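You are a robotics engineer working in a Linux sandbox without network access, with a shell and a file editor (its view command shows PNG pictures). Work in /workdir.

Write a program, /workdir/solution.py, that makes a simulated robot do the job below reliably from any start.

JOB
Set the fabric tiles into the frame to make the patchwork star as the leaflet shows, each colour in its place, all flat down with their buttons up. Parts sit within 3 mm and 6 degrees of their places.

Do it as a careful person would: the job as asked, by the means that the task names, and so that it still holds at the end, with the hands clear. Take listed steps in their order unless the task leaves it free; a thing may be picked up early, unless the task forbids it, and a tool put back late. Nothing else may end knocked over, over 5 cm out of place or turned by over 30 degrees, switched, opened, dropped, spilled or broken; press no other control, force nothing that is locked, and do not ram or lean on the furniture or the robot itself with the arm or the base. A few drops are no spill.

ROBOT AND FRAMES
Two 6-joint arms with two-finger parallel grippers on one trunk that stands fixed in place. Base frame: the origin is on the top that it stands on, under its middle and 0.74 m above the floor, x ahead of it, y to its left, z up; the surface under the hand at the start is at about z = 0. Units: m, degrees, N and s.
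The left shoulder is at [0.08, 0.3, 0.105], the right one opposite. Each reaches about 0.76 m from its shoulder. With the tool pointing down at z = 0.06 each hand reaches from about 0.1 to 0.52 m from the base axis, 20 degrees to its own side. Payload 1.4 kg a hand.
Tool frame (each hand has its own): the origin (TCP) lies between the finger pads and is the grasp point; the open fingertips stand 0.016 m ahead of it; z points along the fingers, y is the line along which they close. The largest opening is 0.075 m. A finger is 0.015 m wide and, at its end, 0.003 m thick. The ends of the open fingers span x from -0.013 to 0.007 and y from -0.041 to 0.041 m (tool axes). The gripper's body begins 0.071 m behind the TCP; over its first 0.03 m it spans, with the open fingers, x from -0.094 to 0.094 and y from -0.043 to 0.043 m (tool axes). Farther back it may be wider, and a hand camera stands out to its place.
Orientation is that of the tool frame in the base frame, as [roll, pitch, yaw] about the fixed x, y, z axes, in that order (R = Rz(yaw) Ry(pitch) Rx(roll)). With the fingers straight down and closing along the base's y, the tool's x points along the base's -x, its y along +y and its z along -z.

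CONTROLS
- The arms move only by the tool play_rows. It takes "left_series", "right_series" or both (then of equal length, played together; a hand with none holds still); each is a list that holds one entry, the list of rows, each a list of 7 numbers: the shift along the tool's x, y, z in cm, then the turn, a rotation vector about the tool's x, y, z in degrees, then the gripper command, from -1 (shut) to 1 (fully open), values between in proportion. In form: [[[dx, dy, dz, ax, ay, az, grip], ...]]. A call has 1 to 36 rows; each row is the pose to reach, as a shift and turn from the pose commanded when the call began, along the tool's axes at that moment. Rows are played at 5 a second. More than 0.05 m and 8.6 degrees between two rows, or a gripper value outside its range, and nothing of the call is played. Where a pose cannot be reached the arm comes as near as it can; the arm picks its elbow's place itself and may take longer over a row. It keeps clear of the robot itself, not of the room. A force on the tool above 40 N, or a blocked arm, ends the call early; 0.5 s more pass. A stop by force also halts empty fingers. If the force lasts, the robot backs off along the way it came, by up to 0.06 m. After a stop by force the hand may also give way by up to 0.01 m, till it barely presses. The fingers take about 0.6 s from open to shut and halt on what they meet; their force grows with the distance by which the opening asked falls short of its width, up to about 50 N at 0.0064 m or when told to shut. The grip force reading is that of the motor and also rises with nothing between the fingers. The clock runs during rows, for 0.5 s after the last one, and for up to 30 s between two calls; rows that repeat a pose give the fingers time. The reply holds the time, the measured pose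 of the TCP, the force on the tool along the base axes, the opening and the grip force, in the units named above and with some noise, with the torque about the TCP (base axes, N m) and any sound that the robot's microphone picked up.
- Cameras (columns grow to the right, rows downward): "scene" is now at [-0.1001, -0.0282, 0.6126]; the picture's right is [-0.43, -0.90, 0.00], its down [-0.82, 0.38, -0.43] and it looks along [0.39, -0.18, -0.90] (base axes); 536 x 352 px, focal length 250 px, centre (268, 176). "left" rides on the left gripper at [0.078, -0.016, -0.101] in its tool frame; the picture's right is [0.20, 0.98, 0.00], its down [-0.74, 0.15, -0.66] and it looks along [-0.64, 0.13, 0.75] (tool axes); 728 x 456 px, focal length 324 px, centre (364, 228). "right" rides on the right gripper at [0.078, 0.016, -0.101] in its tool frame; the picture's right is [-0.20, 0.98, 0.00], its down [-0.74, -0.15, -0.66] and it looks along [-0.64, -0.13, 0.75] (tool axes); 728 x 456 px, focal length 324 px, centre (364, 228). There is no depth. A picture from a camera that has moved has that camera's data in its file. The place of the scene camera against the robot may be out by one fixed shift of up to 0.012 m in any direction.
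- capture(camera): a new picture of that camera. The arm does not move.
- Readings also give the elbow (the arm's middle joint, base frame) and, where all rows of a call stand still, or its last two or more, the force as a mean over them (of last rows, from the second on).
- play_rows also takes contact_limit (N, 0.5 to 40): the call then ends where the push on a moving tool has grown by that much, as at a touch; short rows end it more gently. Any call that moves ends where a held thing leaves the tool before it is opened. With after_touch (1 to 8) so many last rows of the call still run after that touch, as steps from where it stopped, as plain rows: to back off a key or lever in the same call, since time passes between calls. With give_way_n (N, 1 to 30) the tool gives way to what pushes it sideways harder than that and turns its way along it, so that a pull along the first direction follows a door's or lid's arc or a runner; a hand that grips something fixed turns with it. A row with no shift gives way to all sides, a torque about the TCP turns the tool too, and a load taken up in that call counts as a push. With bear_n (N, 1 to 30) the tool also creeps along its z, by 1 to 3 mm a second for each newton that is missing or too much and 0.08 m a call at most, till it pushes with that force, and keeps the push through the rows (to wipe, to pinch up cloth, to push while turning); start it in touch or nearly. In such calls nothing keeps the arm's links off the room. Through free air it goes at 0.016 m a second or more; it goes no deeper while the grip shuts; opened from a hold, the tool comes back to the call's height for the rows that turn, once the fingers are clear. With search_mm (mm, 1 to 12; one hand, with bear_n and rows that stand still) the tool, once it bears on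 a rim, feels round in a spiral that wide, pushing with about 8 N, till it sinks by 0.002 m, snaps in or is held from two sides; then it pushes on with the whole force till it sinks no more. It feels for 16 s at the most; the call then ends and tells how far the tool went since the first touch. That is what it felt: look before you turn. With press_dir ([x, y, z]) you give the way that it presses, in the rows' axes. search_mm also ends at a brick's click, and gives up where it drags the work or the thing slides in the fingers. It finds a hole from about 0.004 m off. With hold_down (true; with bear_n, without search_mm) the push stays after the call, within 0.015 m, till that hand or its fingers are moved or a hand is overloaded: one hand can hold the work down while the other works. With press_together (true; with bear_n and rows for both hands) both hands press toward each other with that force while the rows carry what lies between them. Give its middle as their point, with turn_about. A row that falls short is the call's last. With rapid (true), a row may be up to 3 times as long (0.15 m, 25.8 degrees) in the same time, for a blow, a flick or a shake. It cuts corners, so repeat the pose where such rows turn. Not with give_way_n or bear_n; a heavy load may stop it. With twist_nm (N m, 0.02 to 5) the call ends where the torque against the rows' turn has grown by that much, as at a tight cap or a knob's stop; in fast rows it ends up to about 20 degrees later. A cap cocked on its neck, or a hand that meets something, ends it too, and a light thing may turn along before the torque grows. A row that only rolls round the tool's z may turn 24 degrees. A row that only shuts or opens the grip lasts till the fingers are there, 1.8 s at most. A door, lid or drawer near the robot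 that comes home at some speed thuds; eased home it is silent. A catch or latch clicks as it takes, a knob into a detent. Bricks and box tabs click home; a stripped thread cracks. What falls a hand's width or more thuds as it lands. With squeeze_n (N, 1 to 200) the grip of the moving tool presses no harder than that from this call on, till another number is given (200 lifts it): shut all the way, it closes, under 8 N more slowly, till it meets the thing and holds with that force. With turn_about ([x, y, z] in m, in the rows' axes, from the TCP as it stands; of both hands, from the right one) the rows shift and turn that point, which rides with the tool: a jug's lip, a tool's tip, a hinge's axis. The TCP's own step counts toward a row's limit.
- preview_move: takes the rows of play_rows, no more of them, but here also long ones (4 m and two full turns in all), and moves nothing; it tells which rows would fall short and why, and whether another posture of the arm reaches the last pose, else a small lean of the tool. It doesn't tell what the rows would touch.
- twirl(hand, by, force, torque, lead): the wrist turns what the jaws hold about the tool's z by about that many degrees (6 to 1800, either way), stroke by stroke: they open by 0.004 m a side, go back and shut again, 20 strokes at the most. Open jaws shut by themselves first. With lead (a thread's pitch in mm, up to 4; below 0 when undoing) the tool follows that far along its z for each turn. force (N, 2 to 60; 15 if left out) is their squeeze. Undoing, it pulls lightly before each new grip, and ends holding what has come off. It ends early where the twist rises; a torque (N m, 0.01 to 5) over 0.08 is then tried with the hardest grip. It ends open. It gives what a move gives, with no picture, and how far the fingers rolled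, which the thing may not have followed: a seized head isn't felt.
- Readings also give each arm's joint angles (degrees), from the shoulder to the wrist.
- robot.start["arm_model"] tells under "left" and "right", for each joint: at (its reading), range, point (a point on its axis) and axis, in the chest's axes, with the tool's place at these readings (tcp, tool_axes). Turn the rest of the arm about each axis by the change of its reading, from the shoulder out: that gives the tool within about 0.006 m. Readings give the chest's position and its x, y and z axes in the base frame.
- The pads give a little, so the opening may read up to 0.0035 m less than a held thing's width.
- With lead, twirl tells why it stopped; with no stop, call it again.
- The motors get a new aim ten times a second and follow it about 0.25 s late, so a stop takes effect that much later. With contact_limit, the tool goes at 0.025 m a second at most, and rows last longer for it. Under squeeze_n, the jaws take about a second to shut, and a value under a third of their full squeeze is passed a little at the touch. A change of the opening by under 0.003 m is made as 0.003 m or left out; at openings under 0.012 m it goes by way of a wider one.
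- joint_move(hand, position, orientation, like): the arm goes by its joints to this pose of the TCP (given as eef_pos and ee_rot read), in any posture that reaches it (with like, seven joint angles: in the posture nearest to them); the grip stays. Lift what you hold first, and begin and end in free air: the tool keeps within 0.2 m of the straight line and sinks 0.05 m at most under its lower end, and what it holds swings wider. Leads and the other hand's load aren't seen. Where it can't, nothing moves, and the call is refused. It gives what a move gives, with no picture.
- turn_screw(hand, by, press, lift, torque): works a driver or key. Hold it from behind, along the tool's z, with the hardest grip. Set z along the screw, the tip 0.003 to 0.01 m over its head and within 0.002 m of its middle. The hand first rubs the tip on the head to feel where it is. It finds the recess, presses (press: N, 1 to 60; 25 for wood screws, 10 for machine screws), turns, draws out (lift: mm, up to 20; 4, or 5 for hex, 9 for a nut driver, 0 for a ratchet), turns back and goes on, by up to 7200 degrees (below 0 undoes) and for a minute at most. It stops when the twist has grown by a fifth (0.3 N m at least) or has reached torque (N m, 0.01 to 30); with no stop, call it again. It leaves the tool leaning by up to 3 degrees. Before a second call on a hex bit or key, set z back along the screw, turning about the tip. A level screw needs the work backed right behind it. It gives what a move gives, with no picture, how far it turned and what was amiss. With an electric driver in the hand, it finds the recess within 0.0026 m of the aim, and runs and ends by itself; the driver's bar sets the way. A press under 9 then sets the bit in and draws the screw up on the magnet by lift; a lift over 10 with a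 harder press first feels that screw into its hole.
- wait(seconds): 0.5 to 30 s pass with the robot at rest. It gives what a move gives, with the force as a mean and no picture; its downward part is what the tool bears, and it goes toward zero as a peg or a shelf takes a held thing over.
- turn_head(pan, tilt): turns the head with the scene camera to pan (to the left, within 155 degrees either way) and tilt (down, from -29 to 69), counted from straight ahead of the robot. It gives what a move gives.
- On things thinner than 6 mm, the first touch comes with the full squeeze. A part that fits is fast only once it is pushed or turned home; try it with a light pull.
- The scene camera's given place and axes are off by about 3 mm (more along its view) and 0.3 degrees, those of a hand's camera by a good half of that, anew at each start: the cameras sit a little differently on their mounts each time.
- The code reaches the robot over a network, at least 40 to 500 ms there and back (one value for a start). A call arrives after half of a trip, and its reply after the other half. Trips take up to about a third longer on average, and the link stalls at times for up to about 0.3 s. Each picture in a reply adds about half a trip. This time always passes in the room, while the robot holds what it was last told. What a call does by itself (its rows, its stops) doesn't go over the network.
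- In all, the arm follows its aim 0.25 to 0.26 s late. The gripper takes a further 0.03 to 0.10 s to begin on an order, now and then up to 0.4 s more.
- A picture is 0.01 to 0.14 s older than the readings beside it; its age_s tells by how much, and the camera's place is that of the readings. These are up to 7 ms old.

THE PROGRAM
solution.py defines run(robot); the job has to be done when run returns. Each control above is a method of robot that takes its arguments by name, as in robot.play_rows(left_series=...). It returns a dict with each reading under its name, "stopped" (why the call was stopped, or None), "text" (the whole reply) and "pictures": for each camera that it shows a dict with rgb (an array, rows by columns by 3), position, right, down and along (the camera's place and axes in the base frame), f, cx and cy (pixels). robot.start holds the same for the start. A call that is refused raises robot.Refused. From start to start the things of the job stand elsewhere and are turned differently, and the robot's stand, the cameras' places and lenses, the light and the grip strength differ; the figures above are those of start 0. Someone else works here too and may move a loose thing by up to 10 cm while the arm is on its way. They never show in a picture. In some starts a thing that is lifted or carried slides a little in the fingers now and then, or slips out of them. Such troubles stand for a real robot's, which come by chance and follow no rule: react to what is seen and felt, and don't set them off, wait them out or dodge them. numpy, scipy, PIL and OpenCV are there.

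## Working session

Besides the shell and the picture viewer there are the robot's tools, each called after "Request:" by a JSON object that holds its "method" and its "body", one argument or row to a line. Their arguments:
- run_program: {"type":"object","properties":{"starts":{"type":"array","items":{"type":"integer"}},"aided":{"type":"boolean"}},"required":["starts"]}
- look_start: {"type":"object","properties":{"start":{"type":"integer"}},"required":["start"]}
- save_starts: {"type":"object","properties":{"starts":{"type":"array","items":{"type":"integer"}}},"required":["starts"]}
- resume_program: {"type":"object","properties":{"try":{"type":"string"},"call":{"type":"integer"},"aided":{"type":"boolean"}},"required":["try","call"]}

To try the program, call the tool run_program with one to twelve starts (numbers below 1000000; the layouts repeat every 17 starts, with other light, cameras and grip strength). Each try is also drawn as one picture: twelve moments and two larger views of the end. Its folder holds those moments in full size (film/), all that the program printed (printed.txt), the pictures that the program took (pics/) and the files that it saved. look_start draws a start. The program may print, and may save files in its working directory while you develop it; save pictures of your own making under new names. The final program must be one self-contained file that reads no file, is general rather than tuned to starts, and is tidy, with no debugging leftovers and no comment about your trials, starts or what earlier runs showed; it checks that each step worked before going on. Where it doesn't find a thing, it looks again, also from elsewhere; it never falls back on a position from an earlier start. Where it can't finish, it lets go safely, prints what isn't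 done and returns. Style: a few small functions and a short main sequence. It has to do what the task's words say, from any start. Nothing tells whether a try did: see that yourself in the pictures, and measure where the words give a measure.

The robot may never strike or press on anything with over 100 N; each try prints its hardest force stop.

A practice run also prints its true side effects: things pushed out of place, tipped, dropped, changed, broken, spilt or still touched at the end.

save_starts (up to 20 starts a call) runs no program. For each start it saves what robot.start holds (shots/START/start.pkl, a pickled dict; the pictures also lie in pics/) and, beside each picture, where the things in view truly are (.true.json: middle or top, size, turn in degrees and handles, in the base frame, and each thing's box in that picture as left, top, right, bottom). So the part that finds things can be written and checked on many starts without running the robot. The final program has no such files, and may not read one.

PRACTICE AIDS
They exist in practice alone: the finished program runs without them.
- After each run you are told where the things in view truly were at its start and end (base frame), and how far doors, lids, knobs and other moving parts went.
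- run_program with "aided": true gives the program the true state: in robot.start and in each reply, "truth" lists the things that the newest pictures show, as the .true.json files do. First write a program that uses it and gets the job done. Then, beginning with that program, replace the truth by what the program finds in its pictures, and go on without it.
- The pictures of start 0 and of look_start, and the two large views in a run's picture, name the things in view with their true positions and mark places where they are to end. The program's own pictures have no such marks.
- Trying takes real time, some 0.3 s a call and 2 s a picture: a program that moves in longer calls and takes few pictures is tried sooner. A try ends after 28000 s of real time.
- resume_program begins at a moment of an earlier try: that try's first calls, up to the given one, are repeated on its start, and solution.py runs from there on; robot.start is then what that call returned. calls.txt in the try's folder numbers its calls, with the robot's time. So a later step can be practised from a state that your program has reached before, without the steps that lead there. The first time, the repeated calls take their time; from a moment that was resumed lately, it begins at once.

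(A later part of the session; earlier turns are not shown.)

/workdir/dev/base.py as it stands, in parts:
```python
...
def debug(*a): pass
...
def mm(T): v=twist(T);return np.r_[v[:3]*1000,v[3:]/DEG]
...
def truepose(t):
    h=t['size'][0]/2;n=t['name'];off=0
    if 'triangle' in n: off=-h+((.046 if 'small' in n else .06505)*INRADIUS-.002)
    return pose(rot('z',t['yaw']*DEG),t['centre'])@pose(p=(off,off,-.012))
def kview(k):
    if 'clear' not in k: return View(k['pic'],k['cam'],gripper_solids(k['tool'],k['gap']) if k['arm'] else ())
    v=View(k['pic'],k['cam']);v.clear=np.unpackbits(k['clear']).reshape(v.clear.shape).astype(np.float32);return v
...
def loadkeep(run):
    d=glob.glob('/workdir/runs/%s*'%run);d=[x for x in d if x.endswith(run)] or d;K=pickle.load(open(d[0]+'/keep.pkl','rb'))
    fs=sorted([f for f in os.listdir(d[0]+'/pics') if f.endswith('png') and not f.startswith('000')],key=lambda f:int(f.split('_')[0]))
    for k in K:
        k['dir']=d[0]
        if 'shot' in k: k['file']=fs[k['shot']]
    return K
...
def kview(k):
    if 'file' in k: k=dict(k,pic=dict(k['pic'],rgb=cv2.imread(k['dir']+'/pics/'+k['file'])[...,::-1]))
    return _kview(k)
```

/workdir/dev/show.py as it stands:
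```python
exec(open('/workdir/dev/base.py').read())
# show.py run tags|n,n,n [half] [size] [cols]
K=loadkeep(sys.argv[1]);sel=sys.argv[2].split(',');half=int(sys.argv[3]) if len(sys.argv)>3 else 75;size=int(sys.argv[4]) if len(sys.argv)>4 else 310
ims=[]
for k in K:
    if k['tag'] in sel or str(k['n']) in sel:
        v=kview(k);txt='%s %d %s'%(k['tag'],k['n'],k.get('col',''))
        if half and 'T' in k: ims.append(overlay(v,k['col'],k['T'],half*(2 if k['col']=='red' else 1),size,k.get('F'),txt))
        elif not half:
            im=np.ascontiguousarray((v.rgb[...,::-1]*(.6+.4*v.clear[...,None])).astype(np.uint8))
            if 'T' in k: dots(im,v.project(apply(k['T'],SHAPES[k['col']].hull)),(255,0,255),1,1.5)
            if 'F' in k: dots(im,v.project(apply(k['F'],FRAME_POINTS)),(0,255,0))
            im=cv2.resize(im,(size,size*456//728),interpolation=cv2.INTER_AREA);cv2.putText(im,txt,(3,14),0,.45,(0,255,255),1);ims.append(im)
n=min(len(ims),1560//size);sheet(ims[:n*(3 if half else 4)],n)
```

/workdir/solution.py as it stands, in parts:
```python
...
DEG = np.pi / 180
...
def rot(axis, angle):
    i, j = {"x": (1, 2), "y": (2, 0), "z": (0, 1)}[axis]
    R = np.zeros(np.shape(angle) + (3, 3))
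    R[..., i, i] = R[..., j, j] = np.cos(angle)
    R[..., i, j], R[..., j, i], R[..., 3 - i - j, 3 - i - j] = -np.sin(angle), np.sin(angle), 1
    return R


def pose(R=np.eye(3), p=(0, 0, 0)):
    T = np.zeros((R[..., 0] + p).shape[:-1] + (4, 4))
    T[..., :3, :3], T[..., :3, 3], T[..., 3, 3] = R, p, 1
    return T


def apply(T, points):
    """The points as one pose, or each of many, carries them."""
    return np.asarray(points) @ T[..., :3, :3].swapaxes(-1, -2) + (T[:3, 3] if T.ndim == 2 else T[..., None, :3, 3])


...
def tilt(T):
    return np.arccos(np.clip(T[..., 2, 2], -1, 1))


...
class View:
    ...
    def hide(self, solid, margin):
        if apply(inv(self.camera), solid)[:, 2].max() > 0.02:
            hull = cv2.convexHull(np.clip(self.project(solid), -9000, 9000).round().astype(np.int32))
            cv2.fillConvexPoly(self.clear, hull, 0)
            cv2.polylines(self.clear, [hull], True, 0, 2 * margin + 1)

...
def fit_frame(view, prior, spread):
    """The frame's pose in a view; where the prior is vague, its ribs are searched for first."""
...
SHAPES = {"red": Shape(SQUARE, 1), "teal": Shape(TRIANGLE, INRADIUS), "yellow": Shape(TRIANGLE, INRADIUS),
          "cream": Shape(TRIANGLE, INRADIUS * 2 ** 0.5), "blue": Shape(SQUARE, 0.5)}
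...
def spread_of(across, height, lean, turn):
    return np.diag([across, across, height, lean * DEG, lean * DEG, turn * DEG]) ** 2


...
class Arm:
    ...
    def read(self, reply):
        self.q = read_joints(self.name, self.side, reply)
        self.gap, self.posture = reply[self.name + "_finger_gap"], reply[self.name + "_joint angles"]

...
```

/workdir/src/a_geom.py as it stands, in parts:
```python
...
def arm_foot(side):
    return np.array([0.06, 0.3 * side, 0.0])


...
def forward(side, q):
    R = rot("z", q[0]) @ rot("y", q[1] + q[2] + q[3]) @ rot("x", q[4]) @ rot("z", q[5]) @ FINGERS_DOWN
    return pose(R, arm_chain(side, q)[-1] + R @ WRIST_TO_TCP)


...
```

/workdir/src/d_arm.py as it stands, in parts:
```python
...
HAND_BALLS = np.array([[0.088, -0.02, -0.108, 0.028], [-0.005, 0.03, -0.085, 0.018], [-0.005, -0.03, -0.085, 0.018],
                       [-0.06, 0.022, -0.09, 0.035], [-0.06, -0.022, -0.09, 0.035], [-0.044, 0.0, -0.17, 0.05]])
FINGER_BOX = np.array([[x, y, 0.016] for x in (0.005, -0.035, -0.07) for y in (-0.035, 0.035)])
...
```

View /workdir/start0/pics/000_scene.png

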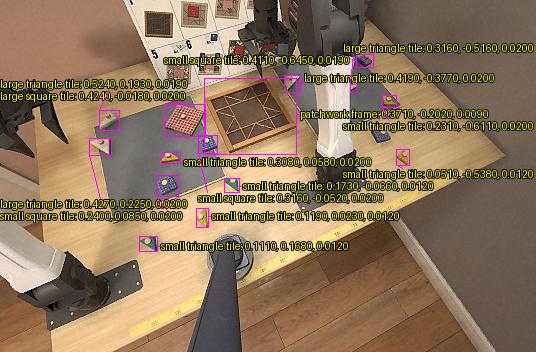

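```bash
cd /workdir && cut -c1-150 runs/015_start4/debug.txt | sed -n 131,333p | grep -v " frame "
```

```text
[180 356] CHECK 0.94 0.45 [-1.99  0.74  0.03  1.38  1.33  0.03] vs true [0.5 0.3 0. ] yaw 0 tilt 0/0 F[0.319, 0.005] -85.0
[192 380] ===== teal right [ 0.15 -0.29  0.02]
[196 389] examine ['15 1.00 0.38 1'] vs true [ 0.5 -2.1 -0.1] yaw 1 tilt 2/0
[196 389] grasp 1.7170738624327986 0.0 [-13.36 -30.77  59.45 -28.61  -2.19 -33.45]
[197 394] TEXT play_rows ["right hand out of reach, approached as far as the arm can: row 3 (row 3: the arm would meet the robot's body; short by 0.00
[197 394] TROUBLE a pose was out of reach
[201 401] ===== teal right [ 0.15 -0.29  0.02]
[203 404] examine ['15 1.00 0.38 1'] vs true [ 0.4 -2.4 -0.1] yaw 1 tilt 2/0
[203 404] grasp 1.7339334634005161 0.0 [-13.7  -30.59  59.38 -28.59  -2.06 -33.13]
[204 409] TEXT play_rows ["right hand out of reach, approached as far as the arm can: row 4 (row 4: the arm would meet the robot's body; short by 0.00
[204 409] TROUBLE a pose was out of reach
[208 416] ===== teal right [ 0.15 -0.29  0.02]
[210 418] examine ['17 0.98 0.40 1'] vs true [ 0.7 -2.4  0.6] yaw 1 tilt 2/0
[210 418] grasp 1.7369202737046576 0.0 [-13.65 -30.97  59.36 -28.49  -2.04 -33.02]
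[211 423] TEXT play_rows ["right hand out of reach, approached as far as the arm can: row 3 (row 3: the arm would meet the robot's body; short by 0.00
[211 423] TROUBLE a pose was out of reach
[215 430] ===== teal right [ 0.15 -0.29  0.02]
[217 432] examine ['15 0.98 0.39 1'] vs true [ 0.7 -2.7 -0.2] yaw 1 tilt 2/0
[217 432] grasp 1.748784785457671 0.0 [-13.86 -30.77  59.46 -28.71  -1.99 -32.82]
[218 437] TEXT play_rows ["right hand out of reach, approached as far as the arm can: row 3 (row 3: the arm would meet the robot's body; short by 0.00
[218 437] TROUBLE a pose was out of reach
[222 444] ===== teal right [ 0.15 -0.29  0.02]
[224 446] examine ['15 0.98 0.39 1'] vs true [ 0.6 -2.5 -0.1] yaw 1 tilt 2/0
[224 446] grasp 1.7259840039496464 0.0 [-13.65 -31.2   59.59 -28.66  -2.12 -33.23]
[225 451] TEXT play_rows ["right hand out of reach, approached as far as the arm can: row 3 (row 3: the arm would meet the robot's body; short by 0.00
[225 451] TROUBLE a pose was out of reach
[248 497] ===== yellow right [ 0.14 -0.2   0.02]
[250 501] examine ['31 0.83 0.63 1'] vs true [  1.3 101.2  -3.7] yaw -77 tilt 2/0
[250 501] grasp 0.7244791748781868 0.0 [ 35.09 -17.67  53.36 -34.12  -0.72 -39.49]
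[253 510] refit 0.95 0.63 vs true [  0.8 101.   -2.3] yaw -77 tilt 1/0
[253 510] align [ 0.36 -0.24  4.64 -1.34 -1.27  0.21] [ 0.48  0.43  0.6  -0.52 -0.62  0.31]
[254 513] touch 21.4 got 12.1 [ 0.19 -0.41 -9.25  0.56  0.39 -0.25] [2.0, 1.9, 13.8]
[256 516] load 0.72 0.39 [ 1.04 -0.73  0.02] [-0.   -0.01 -0.25] 0.0129
[256 516] seat 2 0.10043059108406487 [ 55.54  35.32 -12.2  -23.39  -0.23 -37.89]
[259 523] load 0.74 0.33 [0.12 0.32 0.47] [ 0.02 -0.06  0.51] 0.013
[259 523] align [ 1.28  1.77  7.83 -0.22  0.1  -0.97] [ 0.48  1.22  0.4  -0.25 -0.43  0.53]
[261 526] load 0.82 0.33 [0.09 0.42 0.82] [-0.03 -0.04  0.45] 0.013
[261 526] align [-0.53 -0.71  0.79  0.16 -0.11 -0.07] [ 0.38  1.25  0.61 -0.46 -0.57  0.69]
[262 530] touch 24.8 got 16.2 [-0.24 -0.26 -8.61  0.05 -0.2  -0.54] [4.3, 4.7, 10.7]
[263 530] sunk -0.8 vs true [-5.2 65.2  0. ] yaw 90 tilt 0/0 F[0.319, 0.005] -85.0
[267 536] CHECK 0.68 0.42 [-0.65  0.71 -0.01  2.24  0.29 -0.41] vs true [-5.2 65.2  0. ] yaw 90 tilt 0/0 F[0.319, 0.005] -85.0
[267 536] ===== yellow left [0.25 0.3  0.02]
[271 544] examine ['18 0.95 0.33 1'] vs true [-1.2  4.5 -3.7] yaw -0 tilt 1/0
[271 544] grasp 0.31459773966410526 0.0 [ -3.09  -1.65  38.51 -36.36  -2.06 -34.03]
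[274 552] refit 0.74 0.33 vs true [-0.5  3.6 -1.1] yaw -0 tilt 2/0
[274 552] align [-0.29  0.76  3.05  0.44 -1.24 -0.22] [ 0.57  0.46  0.59 -0.35 -0.58  0.35]
[275 556] touch 22.4 got 13.2 [ 1.05 -1.36 -9.12  0.1   0.19 -0.97] [-1.0, -1.7, 10.3]
[277 558] load 0.48 0.14 [1.88 0.39 0.03] [-0.01 -0.03  2.4 ] 0.013
[277 558] seat 1 0.07727176466257116 [-33.55  30.43  -3.94 -26.89  -2.97  39.87]
[280 566] load 0.64 0.18 [-0.14 -0.55  0.17] [ 0.04 -0.26  0.61] 0.013
[280 566] align [-1.13  0.34 11.    0.06  0.18 -1.06] [ 0.46  1.    0.81 -0.78 -0.65  0.58]
[282 568] load 0.61 0.18 [-0.14 -0.48  0.21] [ 0.03 -0.24  1.05] 0.013
[282 568] align [ 0.59  0.07  0.   -0.1  -0.08 -0.46] [ 0.37  0.92  0.9  -0.78 -0.54  0.62]
[283 572] touch 24.6 got 10.7 [  1.06   0.21 -13.85   0.39  -0.06  -0.33] [4.7, -3.5, 12.0]
[284 572] sunk -6.3 vs true [-1.1 -0.2 -4. ] yaw -2 tilt 0/0 F[0.319, 0.005] -85.0
[286 576] wiggled -3.3 vs true [-1.1 -0.2  0. ] yaw -2 tilt 0/0 F[0.319, 0.005] -85.0
[290 582] CHECK 0.84 0.40 [ 0.67 -1.92  0.07 -1.66 -0.07  1.38] vs true [-1.  -0.1  0. ] yaw -1 tilt 0/0 F[0.319, 0.005] -85.0
[290 582] ===== yellow left [0.18 0.35 0.02]
[296 597] examine ['5 0.52 0.52 11', '15 0.70 0.51 24'] vs true [ 2.6  3.3 -3.2] yaw 0 tilt 25/25
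[296 597] grasp 3.0867471041118173 15.0 [ 12.05 -37.6   62.89 -39.69   3.68 -48.66]
[297 610] TEXT play_rows ["left hand out of reach, approached as far as the arm can: row 33 (row 33: the arm would meet the robot's body; short by 0.0
[297 610] TROUBLE a pose was out of reach
[301 617] ===== yellow left [0.18 0.35 0.02]
[307 632] examine ['5 0.53 0.50 9', '17 0.77 0.49 23'] vs true [ 2.3  3.8 -3.3] yaw 1 tilt 24/25
[307 632] grasp 3.0851592541524666 15.0 [ 10.7  -36.55  62.63 -39.69   5.11 -47.09]
[308 645] TEXT play_rows ["left hand out of reach, approached as far as the arm can: row 33 (row 33: the arm would meet the robot's body; short by 0.0
[308 645] TROUBLE a pose was out of reach
[312 652] ===== yellow left [0.18 0.35 0.02]
[318 666] examine ['6 0.53 0.54 10', '16 0.75 0.52 24'] vs true [ 2.3  3.5 -3.3] yaw -0 tilt 25/25
[318 666] grasp 3.108941597754612 15.0 [ 11.29 -37.59  62.99 -39.69   4.38 -48.3 ]
[319 679] TEXT play_rows ["left hand out of reach, approached as far as the arm can: row 32 (row 32: the arm would meet the robot's body; short by 0.0
[319 679] TROUBLE a pose was out of reach
[323 686] ===== yellow left [0.18 0.35 0.02]
[329 700] examine ['6 0.54 0.53 10', '15 0.71 0.51 24'] vs true [ 2.2  3.6 -3.2] yaw 0 tilt 24/25
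[329 700] grasp 3.0704355766696123 15.0 [ 11.17 -37.02  62.74 -39.58   4.55 -48.  ]
[330 713] TEXT play_rows ["left hand out of reach, approached as far as the arm can: row 33 (row 33: the arm would meet the robot's body; short by 0.0
[330 713] TROUBLE a pose was out of reach
[334 720] ===== yellow left [0.18 0.35 0.02]
[340 734] examine ['6 0.55 0.52 9', '16 0.75 0.51 24'] vs true [ 2.6  3.6 -3.6] yaw 0 tilt 24/25
[340 734] grasp 3.0513890491041598 15.0 [ 11.28 -36.77  62.72 -39.77   4.45 -48.01]
[341 748] TEXT play_rows ["left hand out of reach, approached as far as the arm can: row 33 (row 33: the arm would meet the robot's body; short by 0.0
[341 748] TROUBLE a pose was out of reach
[351 767] ===== yellow left [0.2  0.39 0.02]
[357 779] examine ['4 0.48 0.55 14', '13 0.68 0.54 23', '4 0.58 0.38 144'] vs true [ 2.5  4.3 -3.1] yaw 1 tilt 23/25
[357 779] grasp 3.0071434300392244 15.0 [ 10.27 -35.22  62.1  -39.61   5.66 -46.5 ]
[358 795] TEXT play_rows ["left hand out of reach, approached as far as the arm can: row 34 (row 34: the arm would meet the robot's body; short by 0.0
[358 795] TROUBLE a pose was out of reach
[362 802] ===== yellow left [0.2  0.39 0.02]
[368 814] examine ['6 0.49 0.57 13', '13 0.69 0.55 23', '2 0.46 0.38 83'] vs true [ 2.8  4.2 -2.8] yaw 0 tilt 24/25
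[368 814] grasp 3.031988374960773 15.0 [ 10.56 -36.17  62.41 -39.63   5.24 -47.56]
[369 828] TEXT play_rows ["left hand out of reach, approached as far as the arm can: row 27 (row 27: the arm would meet the robot's body; short by 0.0
[369 828] TROUBLE a pose was out of reach
[373 835] ===== yellow left [0.2  0.39 0.02]
[379 847] examine ['6 0.52 0.55 13', '13 0.68 0.54 23', '2 0.46 0.47 84'] vs true [ 3.1  4.1 -2.8] yaw 0 tilt 24/25
[379 847] grasp 2.982397032254057 15.0 [ 11.81 -36.19  62.23 -39.57   4.1  -48.32]
[380 861] TEXT play_rows ["left hand out of reach, approached as far as the arm can: row 26 (row 26: the arm would meet the robot's body; short by 0.0
[380 861] TROUBLE a pose was out of reach
[384 868] ===== yellow left [0.2  0.39 0.02]
[390 880] examine ['7 0.51 0.56 13', '14 0.70 0.54 23'] vs true [ 3.1  4.1 -3. ] yaw 0 tilt 24/25
[390 880] grasp 3.0469750796372015 15.0 [ 10.9  -36.37  62.5  -39.76   4.93 -47.57]
[391 893] TEXT play_rows ["left hand out of reach, approached as far as the arm can: row 33 (row 33: the arm would meet the robot's body; short by 0.0
[391 893] TROUBLE a pose was out of reach
[395 900] ===== yellow left [0.2  0.39 0.02]
[401 912] examine ['6 0.49 0.59 12', '12 0.64 0.57 23', '2 0.48 0.38 145'] vs true [ 3.3  4.  -3.1] yaw 1 tilt 24/25
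[401 912] grasp 3.023632982790925 15.0 [ 11.14 -36.03  62.33 -39.79   4.72 -47.39]
[402 928] TEXT play_rows ["left hand out of reach, approached as far as the arm can: row 34 (row 34: the arm would meet the robot's body; short by 0.0
[402 928] TROUBLE a pose was out of reach
[422 970] ===== yellow right [ 0.15 -0.39  0.02]
[426 975] examine ['6 0.88 0.31 1'] vs true [-3.9 -4.4 -2.5] yaw -2 tilt 1/0
[426 975] TROUBLE the hand can't get at the tile
[428 980] ===== yellow right [ 0.15 -0.39  0.02]
[432 987] examine ['27 0.92 0.48 1'] vs true [-3.7 -5.2 -4.2] yaw -0 tilt 2/0
[432 987] TROUBLE the hand can't get at the tile
[434 992] ===== yellow right [ 0.15 -0.39  0.02]
[438 998] examine ['8 0.84 0.34 1'] vs true [-4.1 -3.7 -1.6] yaw -2 tilt 2/0
[438 998] TROUBLE the hand can't get at the tile
[440 1003] ===== yellow right [ 0.15 -0.39  0.02]
[444 1009] examine ['25 0.87 0.50 1'] vs true [-3.4 -5.  -4.3] yaw -0 tilt 2/0
[444 1009] TROUBLE the hand can't get at the tile
[446 1015] ===== yellow right [ 0.15 -0.39  0.02]
[450 1021] examine ['25 0.88 0.49 1'] vs true [-3.1 -5.  -3.8] yaw -1 tilt 2/0
[450 1021] TROUBLE the hand can't get at the tile
[467 1052] ===== cream left [0.4  0.34 0.02]
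[469 1055] examine ['31 0.78 0.50 1'] vs true [ 3.9  5.1 -3.9] yaw -1 tilt 2/0
[469 1055] grasp 0.043738734318576125 0.0 [  8.66  31.27  -3.9  -29.45  -2.46  -9.  ]
[472 1064] refit 0.86 0.71 vs true [ 4.2  4.1 -5.4] yaw -0 tilt 4/0
[472 1064] align [-1.33  0.5   7.39  0.73  1.56 -0.62] [ 0.46  1.03  0.7  -0.57 -0.55  0.5 ]
[473 1068] touch 24.5 got 8.9 [  3.97   0.45 -15.66   0.11   0.42  -0.28] [5.6, 0.8, 12.9]
[475 1072] load 0.71 0.47 [2.32 0.09 0.06] [-0.01 -0.12  1.69] 0.0131
[475 1072] seat 1 0.005817814530082047 [-40.1   26.31   2.55 -28.95  -2.88   0.79]
[478 1080] load 0.89 0.47 [-0.49 -0.05  0.12] [ 0.01 -0.45 -0.53] 0.013
[478 1080] align [-0.8   0.8   9.13 -0.01  0.14  0.59] [ 0.28  0.91  0.58 -0.4  -0.37  0.49]
[480 1082] load 0.86 0.48 [-0.46 -0.11  0.13] [ 0.02 -0.45 -0.73] 0.013
[480 1082] align [-0.44  0.27 -0.18 -0.01  0.    0.1 ] [ 0.33  1.03  0.39 -0.33 -0.37  0.54]
[481 1086] touch 24.1 got 13.6 [  0.66  -0.34 -10.49   0.11   0.25  -0.47] [3.0, -4.1, 11.1]
[482 1086] sunk -3.4 vs true [-0.6  0.4  0. ] yaw 0 tilt 0/0 F[0.319, 0.005] -85.0
[484 1090] wiggled -3.3 vs true [-0.6  0.4  0. ] yaw 0 tilt 0/0 F[0.319, 0.005] -85.0
[488 1095] CHECK 0.78 0.46 [ 0.67 -1.88 -0.09 -2.02  0.04  1.11] vs true [-0.6 -0.6  0. ] yaw 0 tilt 0/0 F[0.319, 0.005] -85.0
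[488 1095] ===== cream left [0.48 0.42 0.02]
[494 1109] examine ['35 0.85 0.57 0', '35 0.85 0.57 0'] vs true [-1.6  4.5  0.4] yaw -0 tilt 1/0
[494 1109] grasp 0.5836786583191508 0.0 [ 22.27  50.57 -37.38 -13.49  -2.34  62.9 ]
[497 1120] refit 0.90 0.71 vs true [-2.6  3.9 -0.2] yaw -0 tilt 1/0
[497 1120] align [-1.64  0.27  2.1   1.    0.26 -0.24] [ 0.45 -1.77  0.36 -0.37 -0.56  0.6 ]
[498 1124] touch 25.8 got 13.3 [ -0.64   0.04 -12.47   0.68  -0.08  -0.36] [10.6, 4.5, 4.2]
[500 1126] load 0.55 0.58 [ 3.43 -0.31  0.11] [ 0.01 -0.13  1.72] 0.013
[500 1126] seat 2 0.13936144434533923 [-50.91  24.96   4.53 -29.69  -2.97  56.62]
[503 1134] load 0.81 0.41 [-0.56  0.15  0.31] [ 0.   -0.44 -0.59] 0.013
[503 1134] align [-0.81 -1.18  7.83  0.27  0.57  0.35] [ 0.4   0.92  0.39 -0.35 -0.58  0.6 ]
[505 1136] load 0.80 0.39 [-0.59  0.17  0.28] [ 0.   -0.5  -0.63] 0.013
[505 1136] align [ 0.11  0.24  1.6  -0.16  0.19 -0.28] [ 0.44  1.07  0.62 -0.47 -0.61  0.8 ]
[506 1140] touch 24.3 got 13.6 [  1.65  -0.   -10.7    0.47   0.89  -0.56] [1.6, -2.2, 10.6]
[507 1140] sunk -3.4 vs true [-0.4 -0.9  0. ] yaw -1 tilt 0/0 F[0.319, 0.005] -85.0
[509 1144] wiggled -3.3 vs true [-0.4 -0.9  0. ] yaw -1 tilt 0/0 F[0.319, 0.005] -85.0
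[513 1150] CHECK 0.69 0.21 [-0.92 -1.63 -0.02 -1.6   0.57  1.43] vs true [ 0.6 -0.9  0. ] yaw -1 tilt 0/0 F[0.319, 0.005] -85.0
[513 1150] ===== cream right [ 0.47 -0.2   0.02]
[517 1159] examine ['30 0.82 0.46 0'] vs true [ 3.4  1.6 -3.6] yaw -0 tilt 1/0
[517 1159] grasp 0.5636044994044743 5.0 [ 12.68  46.09 -30.25 -21.45  -2.12 -19.27]
[520 1168] refit 0.76 0.68 vs true [ 4.1  0.4 -6.3] yaw -1 tilt 2/0
[520 1168] align [-0.14 -0.46  8.83 -0.1   0.44  0.52] [ 0.39  1.4   0.54 -0.34 -0.61  0.62]
[521 1172] touch 25.6 got 13.1 [  0.22   0.32 -12.58   0.17  -0.19  -0.59] [6.8, 0.9, 11.6]
[523 1174] load 0.58 0.49 [-0.35 -0.9   0.01] [0.02 0.02 1.17] 0.0129
[523 1174] seat 3 0.06448300484459654 [ 41.1   23.97   4.25 -33.66  -0.64  -6.99]
[526 1181] load 0.58 0.44 [0.82 0.06 2.41] [-0.    0.47 -0.79] 0.013
[526 1181] align [-2.75  0.27  7.3   0.05 -1.04  0.54] [ 0.35  0.86  0.4  -0.69 -0.46  0.51]
[528 1184] load 0.79 0.42 [ 0.27 -0.43 -0.3 ] [ 0.05  0.29 -1.02] 0.013
[528 1184] align [1.65 1.21 3.72 0.13 0.52 0.21] [ 0.48  1.04  0.55 -0.54 -0.63  0.38]
[530 1186] load 0.62 0.43 [0.94 0.17 2.55] [-0.    0.42 -0.8 ] 0.013
[530 1186] align [ 0.54 -1.58 -1.63 -0.04  0.18 -0.38] [ 0.32  1.06  0.67 -0.5  -0.45  0.67]
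[532 1189] load 0.79 0.43 [ 0.26 -0.43 -0.25] [ 0.04  0.26 -1.01] 0.013
[532 1189] align [1.32 0.85 2.06 0.2  0.24 0.07] [ 0.48  0.99  0.54 -0.33 -0.72  0.56]
[534 1192] load 0.60 0.43 [0.86 0.16 2.33] [-0.01  0.47 -0.88] 0.013
[534 1192] align [-1.25  0.12 -4.23  0.03 -0.31  0.11] [ 0.54  0.88  0.35 -0.28 -0.62  0.24]
[535 1196] touch 24.3 got 17.5 [-1.46  0.37 -6.73  0.42 -0.43 -0.3 ] [2.1, 0.7, 8.3]
[536 1196] sunk 0.5 vs true [1.6 0.6 0. ] yaw 0 tilt 0/1 F[0.319, 0.005] -85.0
[540 1201] CHECK 0.73 0.29 [-0.43 -0.23 -0.09 -0.15  1.29  0.2 ] vs true [1.6 0.6 0. ] yaw 0 tilt 0/0 F[0.319, 0.005] -85.0
[540 1201] ===== cream left [0.38 0.04 0.02]
[544 1210] ===== cream right [ 0.04 -0.02  0.02]
[552 1232] examine ['-1 0.20 0.22 4', '0 0.46 0.20 21', '1 0.33 0.32 147'] vs true [-205.8    0.    16.1] yaw 73 tilt 148/0
[552 1232] ===== cream left [0.2  0.14 0.02]
[557 1252] ===== cream right [ 0.07 -0.21  0.02]
[561 1265] TROUBLE no hand can look there
[563 1274] ===== cream right [ 0.07 -0.21  0.02]
[581 1317] ===== cream left [0.04 0.02 0.02]
[587 1330] examine ['-3 0.10 0.00 1', '0 0.26 0.10 27', '0 0.39 0.01 96'] vs true [-222.5   47.7    9.9] yaw 167 tilt 96/0
[588 1338] TEXT play_rows ["left hand out of reach, approached as far as the arm can: row 3 (row 3: the arm would meet the robot's body; short by 0.00
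```

```bash
cd /workdir && python3 dev/show.py 015_start4 91,94,96,98,104,118,121,123,125,162,172,174 75 390
```

```text
(no output)
```

View /workdir/v/a.png

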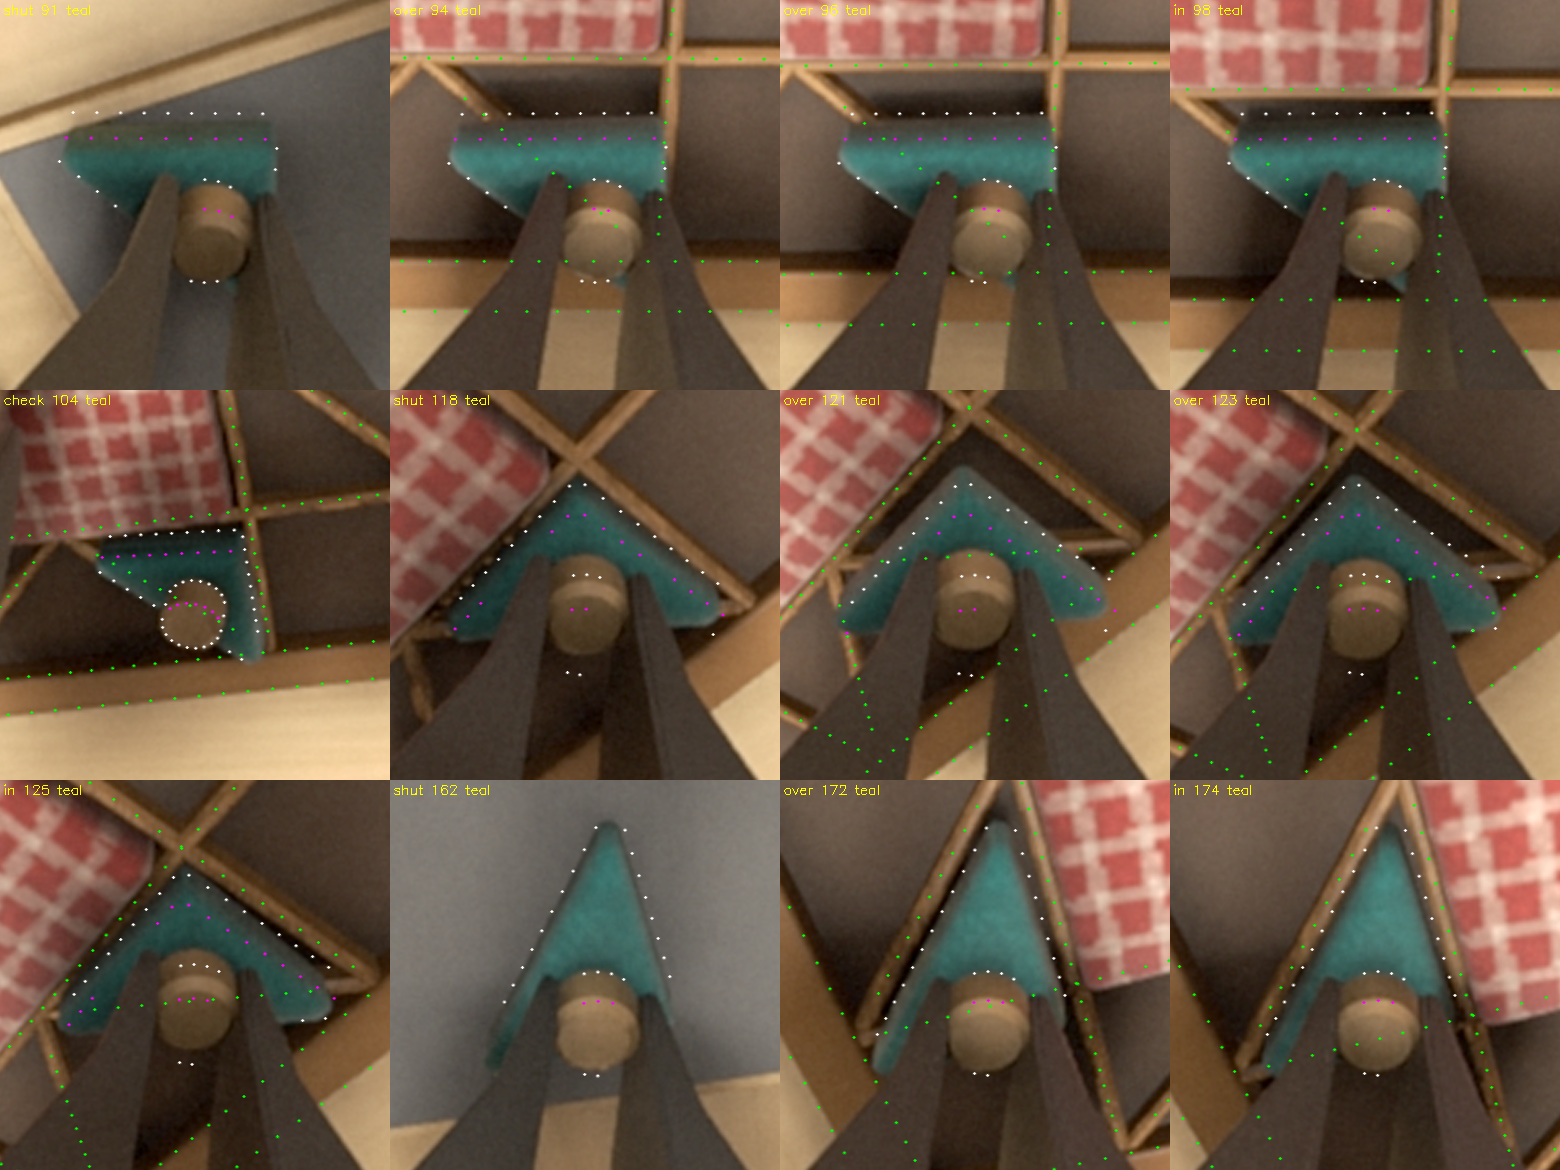

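```bash
cd /workdir && ls -la --time-style=full-iso runs/015_start4/debug.txt runs/015_start8/debug.txt runs/015_start4/solution.py runs/015_start8/solution.py; ls -la --time-style=full-iso runs/015_start4/pics | sed -n '4,6p;$p'; ls -la --time-style=full-iso runs/015_start8/pics | sed -n '4,6p;$p'
cat >> dev/base.py <<'EOF'
_NAMES=dict(red='large square',blue='small square',cream='large tri',teal='small tri',yellow='small tri')
def true_in_view(k,v,T=None):
    """true tile pose in the view's (calibrated) axes, by way of the frame"""
    T=k['T'] if T is None else T
    fs=[t for t in k['truth'] or [] if 'frame' in t['name']];ts=[t for t in k['truth'] or [] if t['name'].startswith(_NAMES[k['col']])]
    if not fs or not ts: return None
    c=v.clear.copy();v.hide(apply(T,SHAPES[k['col']].hull),4)
    F,_,fits=fit_frame(v,k['F'],spread_of(.0015,.0015,.5,.5));v.clear=c
    y=fs[0]['yaw']*DEG;y+=np.pi/2*round((np.arctan2(F[1,0],F[0,0])-y)/(np.pi/2))
    G=F@inv(pose(rot('z',y),[*fs[0]['centre'][:2],0]))
    t=min(ts,key=lambda t:norm((G@truepose(t)-T)[:3,3]));X=G@truepose(t)
    X=min((X@s for s in SHAPES[k['col']].turns),key=lambda X:norm(X-T))
    return (X,t['tilt']) if norm((X-T)[:3,3])<.015 else None
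EOF
cat > /tmp/a.py <<'EOF'
exec(open('/workdir/dev/base.py').read())
for run in ('012_start4','015_start4','015_start8'):
    K=loadkeep(run);last=None
    for k in K:
        if k['tag']=='over' and last!='over':
            v=kview(k);r=true_in_view(k,v)
            if r:
                X,tl=r;H=inv(k['tool'])@X;E=inv(k['tool'])@k['T']
                print(run,k['n'],k['col'],'true top',apply(H,[0,0,.012])*1000,'est-true',(E-H)[:3,3]*1000,'yaw %.1f'%mm(inv(X)@k['T'])[5],'tilt',tl,'tool tilt %.0f'%(180-tilt(k['tool'])/DEG))
        last=k['tag']
EOF
python3 /tmp/a.py
```

```text
-rw-r--r-- 1 agent agent 26651 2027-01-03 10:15:02.908799534 +0000 runs/015_start4/debug.txt
-rw-r--r-- 1 agent agent 60847 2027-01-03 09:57:25.609967909 +0000 runs/015_start4/solution.py
-rw-r--r-- 1 agent agent  2779 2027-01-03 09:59:09.252759310 +0000 runs/015_start8/debug.txt
-rw-r--r-- 1 agent agent 60847 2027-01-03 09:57:26.192580076 +0000 runs/015_start8/solution.py
-rw-r--r-- 1 agent agent    199 1970-01-01 00:00:00.000000000 +0000 000_left.json
-rw-r--r-- 1 agent agent 463017 1970-01-01 00:00:00.000000000 +0000 000_left.png
-rw-r--r-- 1 agent agent    199 1970-01-01 00:00:00.000000000 +0000 000_right.json
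-rw-r--r-- 1 agent agent 450198 1970-01-01 00:00:00.000000000 +0000 646_left.png
-rw-r--r-- 1 agent agent    198 1970-01-01 00:00:00.000000000 +0000 000_left.json
-rw-r--r-- 1 agent agent 455198 1970-01-01 00:00:00.000000000 +0000 000_left.png
-rw-r--r-- 1 agent agent    199 1970-01-01 00:00:00.000000000 +0000 000_right.json
-rw-r--r-- 1 agent agent 285890 1970-01-01 00:00:00.000000000 +0000 081_scene.png
012_start4 43 red true top [-1.05  0.45 20.15] est-true [-0.65  0.02 -1.98] yaw -0.1 tilt 3 tool tilt 4
012_start4 71 teal true top [ 3.28 -0.56 17.62] est-true [-1.46  0.79 -1.22] yaw 4.2 tilt 3 tool tilt 3
012_start4 98 teal true top [ 0.    0.07 19.94] est-true [ 1.61  0.98 -3.84] yaw 4.9 tilt 3 tool tilt 4
012_start4 137 teal true top [ 2.18 -0.82 19.51] est-true [ 0.81  0.59 -3.18] yaw -0.1 tilt 2 tool tilt 1
012_start4 212 yellow true top [-0.   -0.27 19.72] est-true [ 1.58 -0.19 -2.92] yaw -3.8 tilt 3 tool tilt 3
012_start4 249 yellow true top [ 1.18 -0.11 19.88] est-true [ 0.87 -0.15 -2.97] yaw -0.9 tilt 2 tool tilt 7
012_start4 318 yellow true top [ 1.32  0.58 18.06] est-true [-0.32 -0.62 -1.93] yaw 0.8 tilt 2 tool tilt 3
012_start4 342 cream true top [ 4.65  0.15 19.71] est-true [ 1.53 -0.17 -3.5 ] yaw 0.7 tilt 2 tool tilt 1
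012_start4 375 cream true top [-1.38 -0.16 19.09] est-true [ 1.4  -0.31 -2.81] yaw -0.0 tilt 2 tool tilt 2
012_start4 404 cream true top [-1.05 -0.49 17.83] est-true [ 0.11  0.38 -1.48] yaw 0.4 tilt 1 tool tilt 0
015_start4 45 red true top [ 0.26  0.32 19.73] est-true [ 0.79  0.19 -1.41] yaw -0.1 tilt 1 tool tilt 1
015_start4 73 teal true top [-0.31 -1.23 17.23] est-true [-0.27  1.27 -1.24] yaw 1.1 tilt 1 tool tilt 0
015_start4 94 teal true top [-1.03  0.13 20.16] est-true [ 1.99 -1.2  -4.55] yaw -1.2 tilt 1 tool tilt 1
015_start4 121 teal true top [ 0.21 -0.32 18.69] est-true [-1.24  0.86 -3.22] yaw 5.0 tilt 7 tool tilt 5
015_start4 166 teal true top [ 1.93 -0.65 19.52] est-true [ 1.05  0.6  -2.88] yaw 0.8 tilt 0 tool tilt 0
015_start4 280 yellow true top [-1.21 -0.07 19.1 ] est-true [ 1.88 -0.07 -2.89] yaw -1.1 tilt 0 tool tilt 0
015_start4 478 cream true top [-1.31  0.17 20.38] est-true [ 2.05 -0.15 -4.18] yaw 0.6 tilt 0 tool tilt 0
015_start4 503 cream true top [ 0.51  0.5  20.21] est-true [ 1.15 -0.63 -3.77] yaw -0.6 tilt 1 tool tilt 0
015_start4 526 cream true top [ 3.18 -0.16 17.46] est-true [-2.79 -0.67  1.41] yaw 0.6 tilt 1 tool tilt 4
015_start8 45 red true top [ 0.09 -0.09 17.44] est-true [-0.74  0.35 -0.84] yaw 0.0 tilt 1 tool tilt 0
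```

```bash
cd /workdir
cat > /tmp/a.py <<'EOF'
exec(open('/workdir/dev/base.py').read())
import re
def parts(side,T):
    balls=HAND_BALLS*[1,side,1,1]
    x,y,z=np.moveaxis(apply(T,balls[:,:3]),-1,0)
    return (np.hypot(x-.06,y-.3*side)-.052-balls[:,3])*1000,(np.hypot(x,y)-.06-balls[:,3]).min()*1000,(abs(apply(T, FINGER_BOX) - arm_foot(side)) - [0.035, 0.105, 0.07]).max(-1).min()*1000
for run in ('015_start4','012_start4'):
    if not os.path.exists('runs/%s/rec.pkl'%run): continue
    R={r[0]:r for r in pickle.load(open('runs/%s/rec.pkl'%run,'rb'))}
    for l in open('runs/%s/debug.txt'%run):
        m=re.match(r'\[(\d+) .*TEXT.*?: row (\d+) \((.*)',l)
        if m:
            n,row=int(m[1]),int(m[2]);r=R[n];side=r[1];aims=r[3];q=aims[min(row-1,len(aims)-1)];T=forward(side,q)
            a,b,c=parts(side,T)
            print(n,row,len(aims),(q/DEG).round(),(T[:3,3]*1000).round(),a.round(),round(b),round(c),re.findall(r'short by ([\d.]+)',l))
EOF
python3 /tmp/a.py; sed -n 1,18p dev/e7.py; grep -m1 "TEXT" runs/015_start4/debug.txt
```

```text
134 7 9 [ -9. -22.  46. -15.   6. -38.] [ 163. -270.   78.] [38. 26. 74. 58. 84. 55.] 158 37 ['0.005']
137 8 8 [ -9. -22.  46. -15.   6. -38.] [ 163. -270.   78.] [38. 26. 74. 58. 84. 55.] 158 37 ['0.004']
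140 7 9 [ -9. -22.  46. -15.   6. -38.] [ 163. -270.   78.] [38. 26. 74. 58. 84. 55.] 158 37 ['0.003']
143 6 8 [ -9. -22.  46. -15.   6. -38.] [ 163. -270.   78.] [38. 26. 74. 58. 84. 55.] 158 37 ['0.004']
146 6 8 [ -9. -22.  46. -15.   6. -38.] [ 163. -270.   78.] [38. 26. 74. 58. 84. 55.] 158 37 ['0.004']
197 3 9 [ -7. -21.  46. -15.   4. -31.] [ 156. -276.   74.] [22. 27. 68. 62. 85. 59.] 160 33 ['0.007']
204 4 9 [-10. -25.  47. -15.   2. -32.] [ 156. -287.   74.] [18. 21. 62. 58. 79. 49.] 161 32 ['0.009']
211 3 9 [ -7. -21.  46. -15.   4. -31.] [ 156. -278.   75.] [21. 27. 68. 63. 85. 59.] 161 33 ['0.004']
218 3 9 [ -7. -21.  46. -15.   4. -31.] [ 157. -278.   75.] [21. 27. 68. 63. 85. 59.] 161 33 ['0.004']
225 3 9 [ -7. -21.  46. -15.   4. -31.] [ 156. -278.   75.] [21. 27. 68. 63. 84. 58.] 161 33 ['0.005']
297 33 20 [  9. -41.  58. -31.   5. -47.] [181. 365.  55.] [12. 74. 22. 76. 47. 15.] 253 65 ['0.007']
308 33 20 [  7. -40.  57. -31.   6. -45.] [180. 365.  54.] [ 9. 74. 23. 78. 49. 17.] 252 65 ['0.011']
319 32 20 [  8. -41.  58. -31.   6. -46.] [180. 365.  54.] [11. 73. 22. 76. 47. 15.] 251 65 ['0.004']
330 33 20 [  8. -40.  57. -31.   6. -46.] [180. 365.  54.] [11. 74. 22. 77. 48. 16.] 252 65 ['0.009']
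341 33 20 [  8. -40.  57. -31.   6. -46.] [181. 365.  54.] [11. 74. 23. 77. 48. 17.] 253 65 ['0.009']
358 34 20 [  7. -39.  57. -31.   7. -44.] [181. 366.  55.] [ 9. 75. 25. 80. 51. 20.] 253 65 ['0.011']
369 27 21 [  7. -39.  57. -31.   6. -45.] [181. 366.  55.] [11. 75. 24. 78. 49. 18.] 252 65 ['0.009']
380 26 21 [  9. -39.  57. -31.   5. -46.] [182. 366.  55.] [12. 76. 24. 79. 50. 19.] 255 66 ['0.005']
391 33 20 [  8. -40.  57. -31.   6. -45.] [181. 366.  55.] [11. 75. 24. 78. 49. 18.] 253 66 ['0.007']
402 34 20 [  8. -39.  57. -31.   6. -45.] [182. 366.  55.] [10. 75. 24. 79. 50. 19.] 254 66 ['0.01']
588 3 15 [-115.  -14.   32.  -23.    4.   49.] [-43. 128. 101.] [103. 102. 152. 129. 160. 111.] -10 50 ['0.007']
def run(robot):
    import pickle,re
    b=Bench(robot);b.clear_for(None);log=[]
    for a,azs in ((b.arms[0],(0,50)),(b.arms[1],(0,))):
      a.grip(.023)
      for az in azs:
        for lean in (-35,-25,-15,0,15,30):
          for turn in range(-105,106,30):
            G=grasp(np.array((az+turn)*DEG),np.array(lean*DEG));rs=np.arange(.2,.064,-.005)
            P=[shifted(G,arm_foot(a.side)+r*rot('z',az*DEG)[:,0]) for r in rs];ok=in_range(inverse(a.side,np.array(P)))
            if not ok.any(): continue
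            P=list(np.array(P)[ok]);rs=rs[ok]
            P=[forward(a.side,q) for q in np.linspace(a.aim,inverse(a.side,P[0]),9)[1:]]+P
            o=inv(forward(a.side,a.aim));rows=[np.r_[twist(o@X)*np.repeat([100,1/DEG],3),2*.023/.075-1].tolist() for X in P]
            try: t=robot.r.preview_move(**{a.name+'_series':[rows]})['text']
            except robot.Refused as e: t='REF'+str(e)
            log.append((a.side,P,t,az,lean,turn,rs))
    pickle.dump(log,open('log.pkl','wb'))
[134 268] TEXT play_rows ["right hand out of reach, approached as far as the arm can: row 7 (row 7: the arm would meet the robot's body; short by 0.005 m and 1.0 degrees)"]
```

```bash
cd /workdir && cat /tmp/b.py; cat > /tmp/a.py <<'EOF'
exec(open('/workdir/dev/base.py').read())
K=loadkeep('015_start4')
for k in K:
    if k['n'] in (432,): print(k['tag'],k['T'],[(t['name'],t['centre']) for t in k['truth']])
print([k['n'] for k in K if k['tag']=='scene'])
EOF
python3 /tmp/a.py; python3 dev/show.py 015_start4 scene,432,196 0 520
```

```text
exec(open('dev/base.py').read())
import json
class R: pass
for s in range(17):
    th={}
    for f in glob.glob(f'shots/{s}/pics/*.true.json'):
        for t in json.load(open(f))['things']: th[tuple(t['centre'])]=t
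    fr=[t for t in th.values() if 'frame' in t['name']][0]
    r=R();r.start=pickle.load(open(f'shots/{s}/start.pkl','rb'));b=Bench(r);b.calibration.guess_frame(*fr['centre'][:2],fr['yaw']*DEG)
    out=[];t0=time.time()
    for a in b.arms:
        a.table_middle=fr['centre'][1]
        for turn, lean, back in ((0, 0, 0.1), (-80, 0, 0.1), (0, 20, 0.02), (80, 0, 0.1), (30, -15, 0.05)):
            T=viewpoint(a,b.calibration.frame()[:3,3],.1,back,turn*DEG,lean*DEG)
            if s in(0,5): print(a.name,T[:3,3],a.joints_for(T)/DEG)
    for t in th.values():
        if 'tile' not in t['name']: continue
        col={'large sq':'red','small sq':'blue','large tr':'cream'}.get(t['name'][:8],'teal');T=truepose(t)
        E=[grasp_efforts(b,a,col,T) for a in b.arms];k=np.argmin([e.min() for e in E]);a=b.arms[k]
        try: V=viewpoint(a,T[:3,3],.08,.04);vv=''
        except Trouble: vv='!'
        out.append('%s%.0f%s'%(a.name[0],E[k].min(),vv))
    print(s,' '.join(out),'%.1f'%(time.time()-t0))
examine [[-0.77 -0.63  0.03  0.12]
 [ 0.63 -0.77 -0.01 -0.36]
 [ 0.03  0.01  1.   -0.  ]
 [ 0.    0.    0.    1.  ]] [('patchwork frame', [0.319, 0.005, 0.009]), ('large square tile', [0.318, 0.004, 0.022]), ('large triangle tile', [0.499, 0.414, 0.02]), ('small triangle tile', [0.255, -0.027, 0.022]), ('small triangle tile', [0.34, 0.073, 0.022]), ('small square tile', [0.325, 0.185, 0.02]), ('large triangle tile', [0.409, 0.363, 0.02]), ('small triangle tile', [0.383, 0.036, 0.022]), ('small triangle tile', [0.197, 0.368, 0.019]), ('small square tile', [0.191, 0.252, 0.017]), ('large triangle tile', [0.481, -0.207, 0.02]), ('small triangle tile', [0.156, -0.312, 0.012]), ('small triangle tile', [0.114, -0.354, 0.012]), ('small square tile', [0.383, -0.246, 0.02]), ('large triangle tile',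 [0.358, -0.397, 0.02]), ('small triangle tile', [0.351, -0.06, 0.022])]
[6, 32, 58, 248, 467]
```

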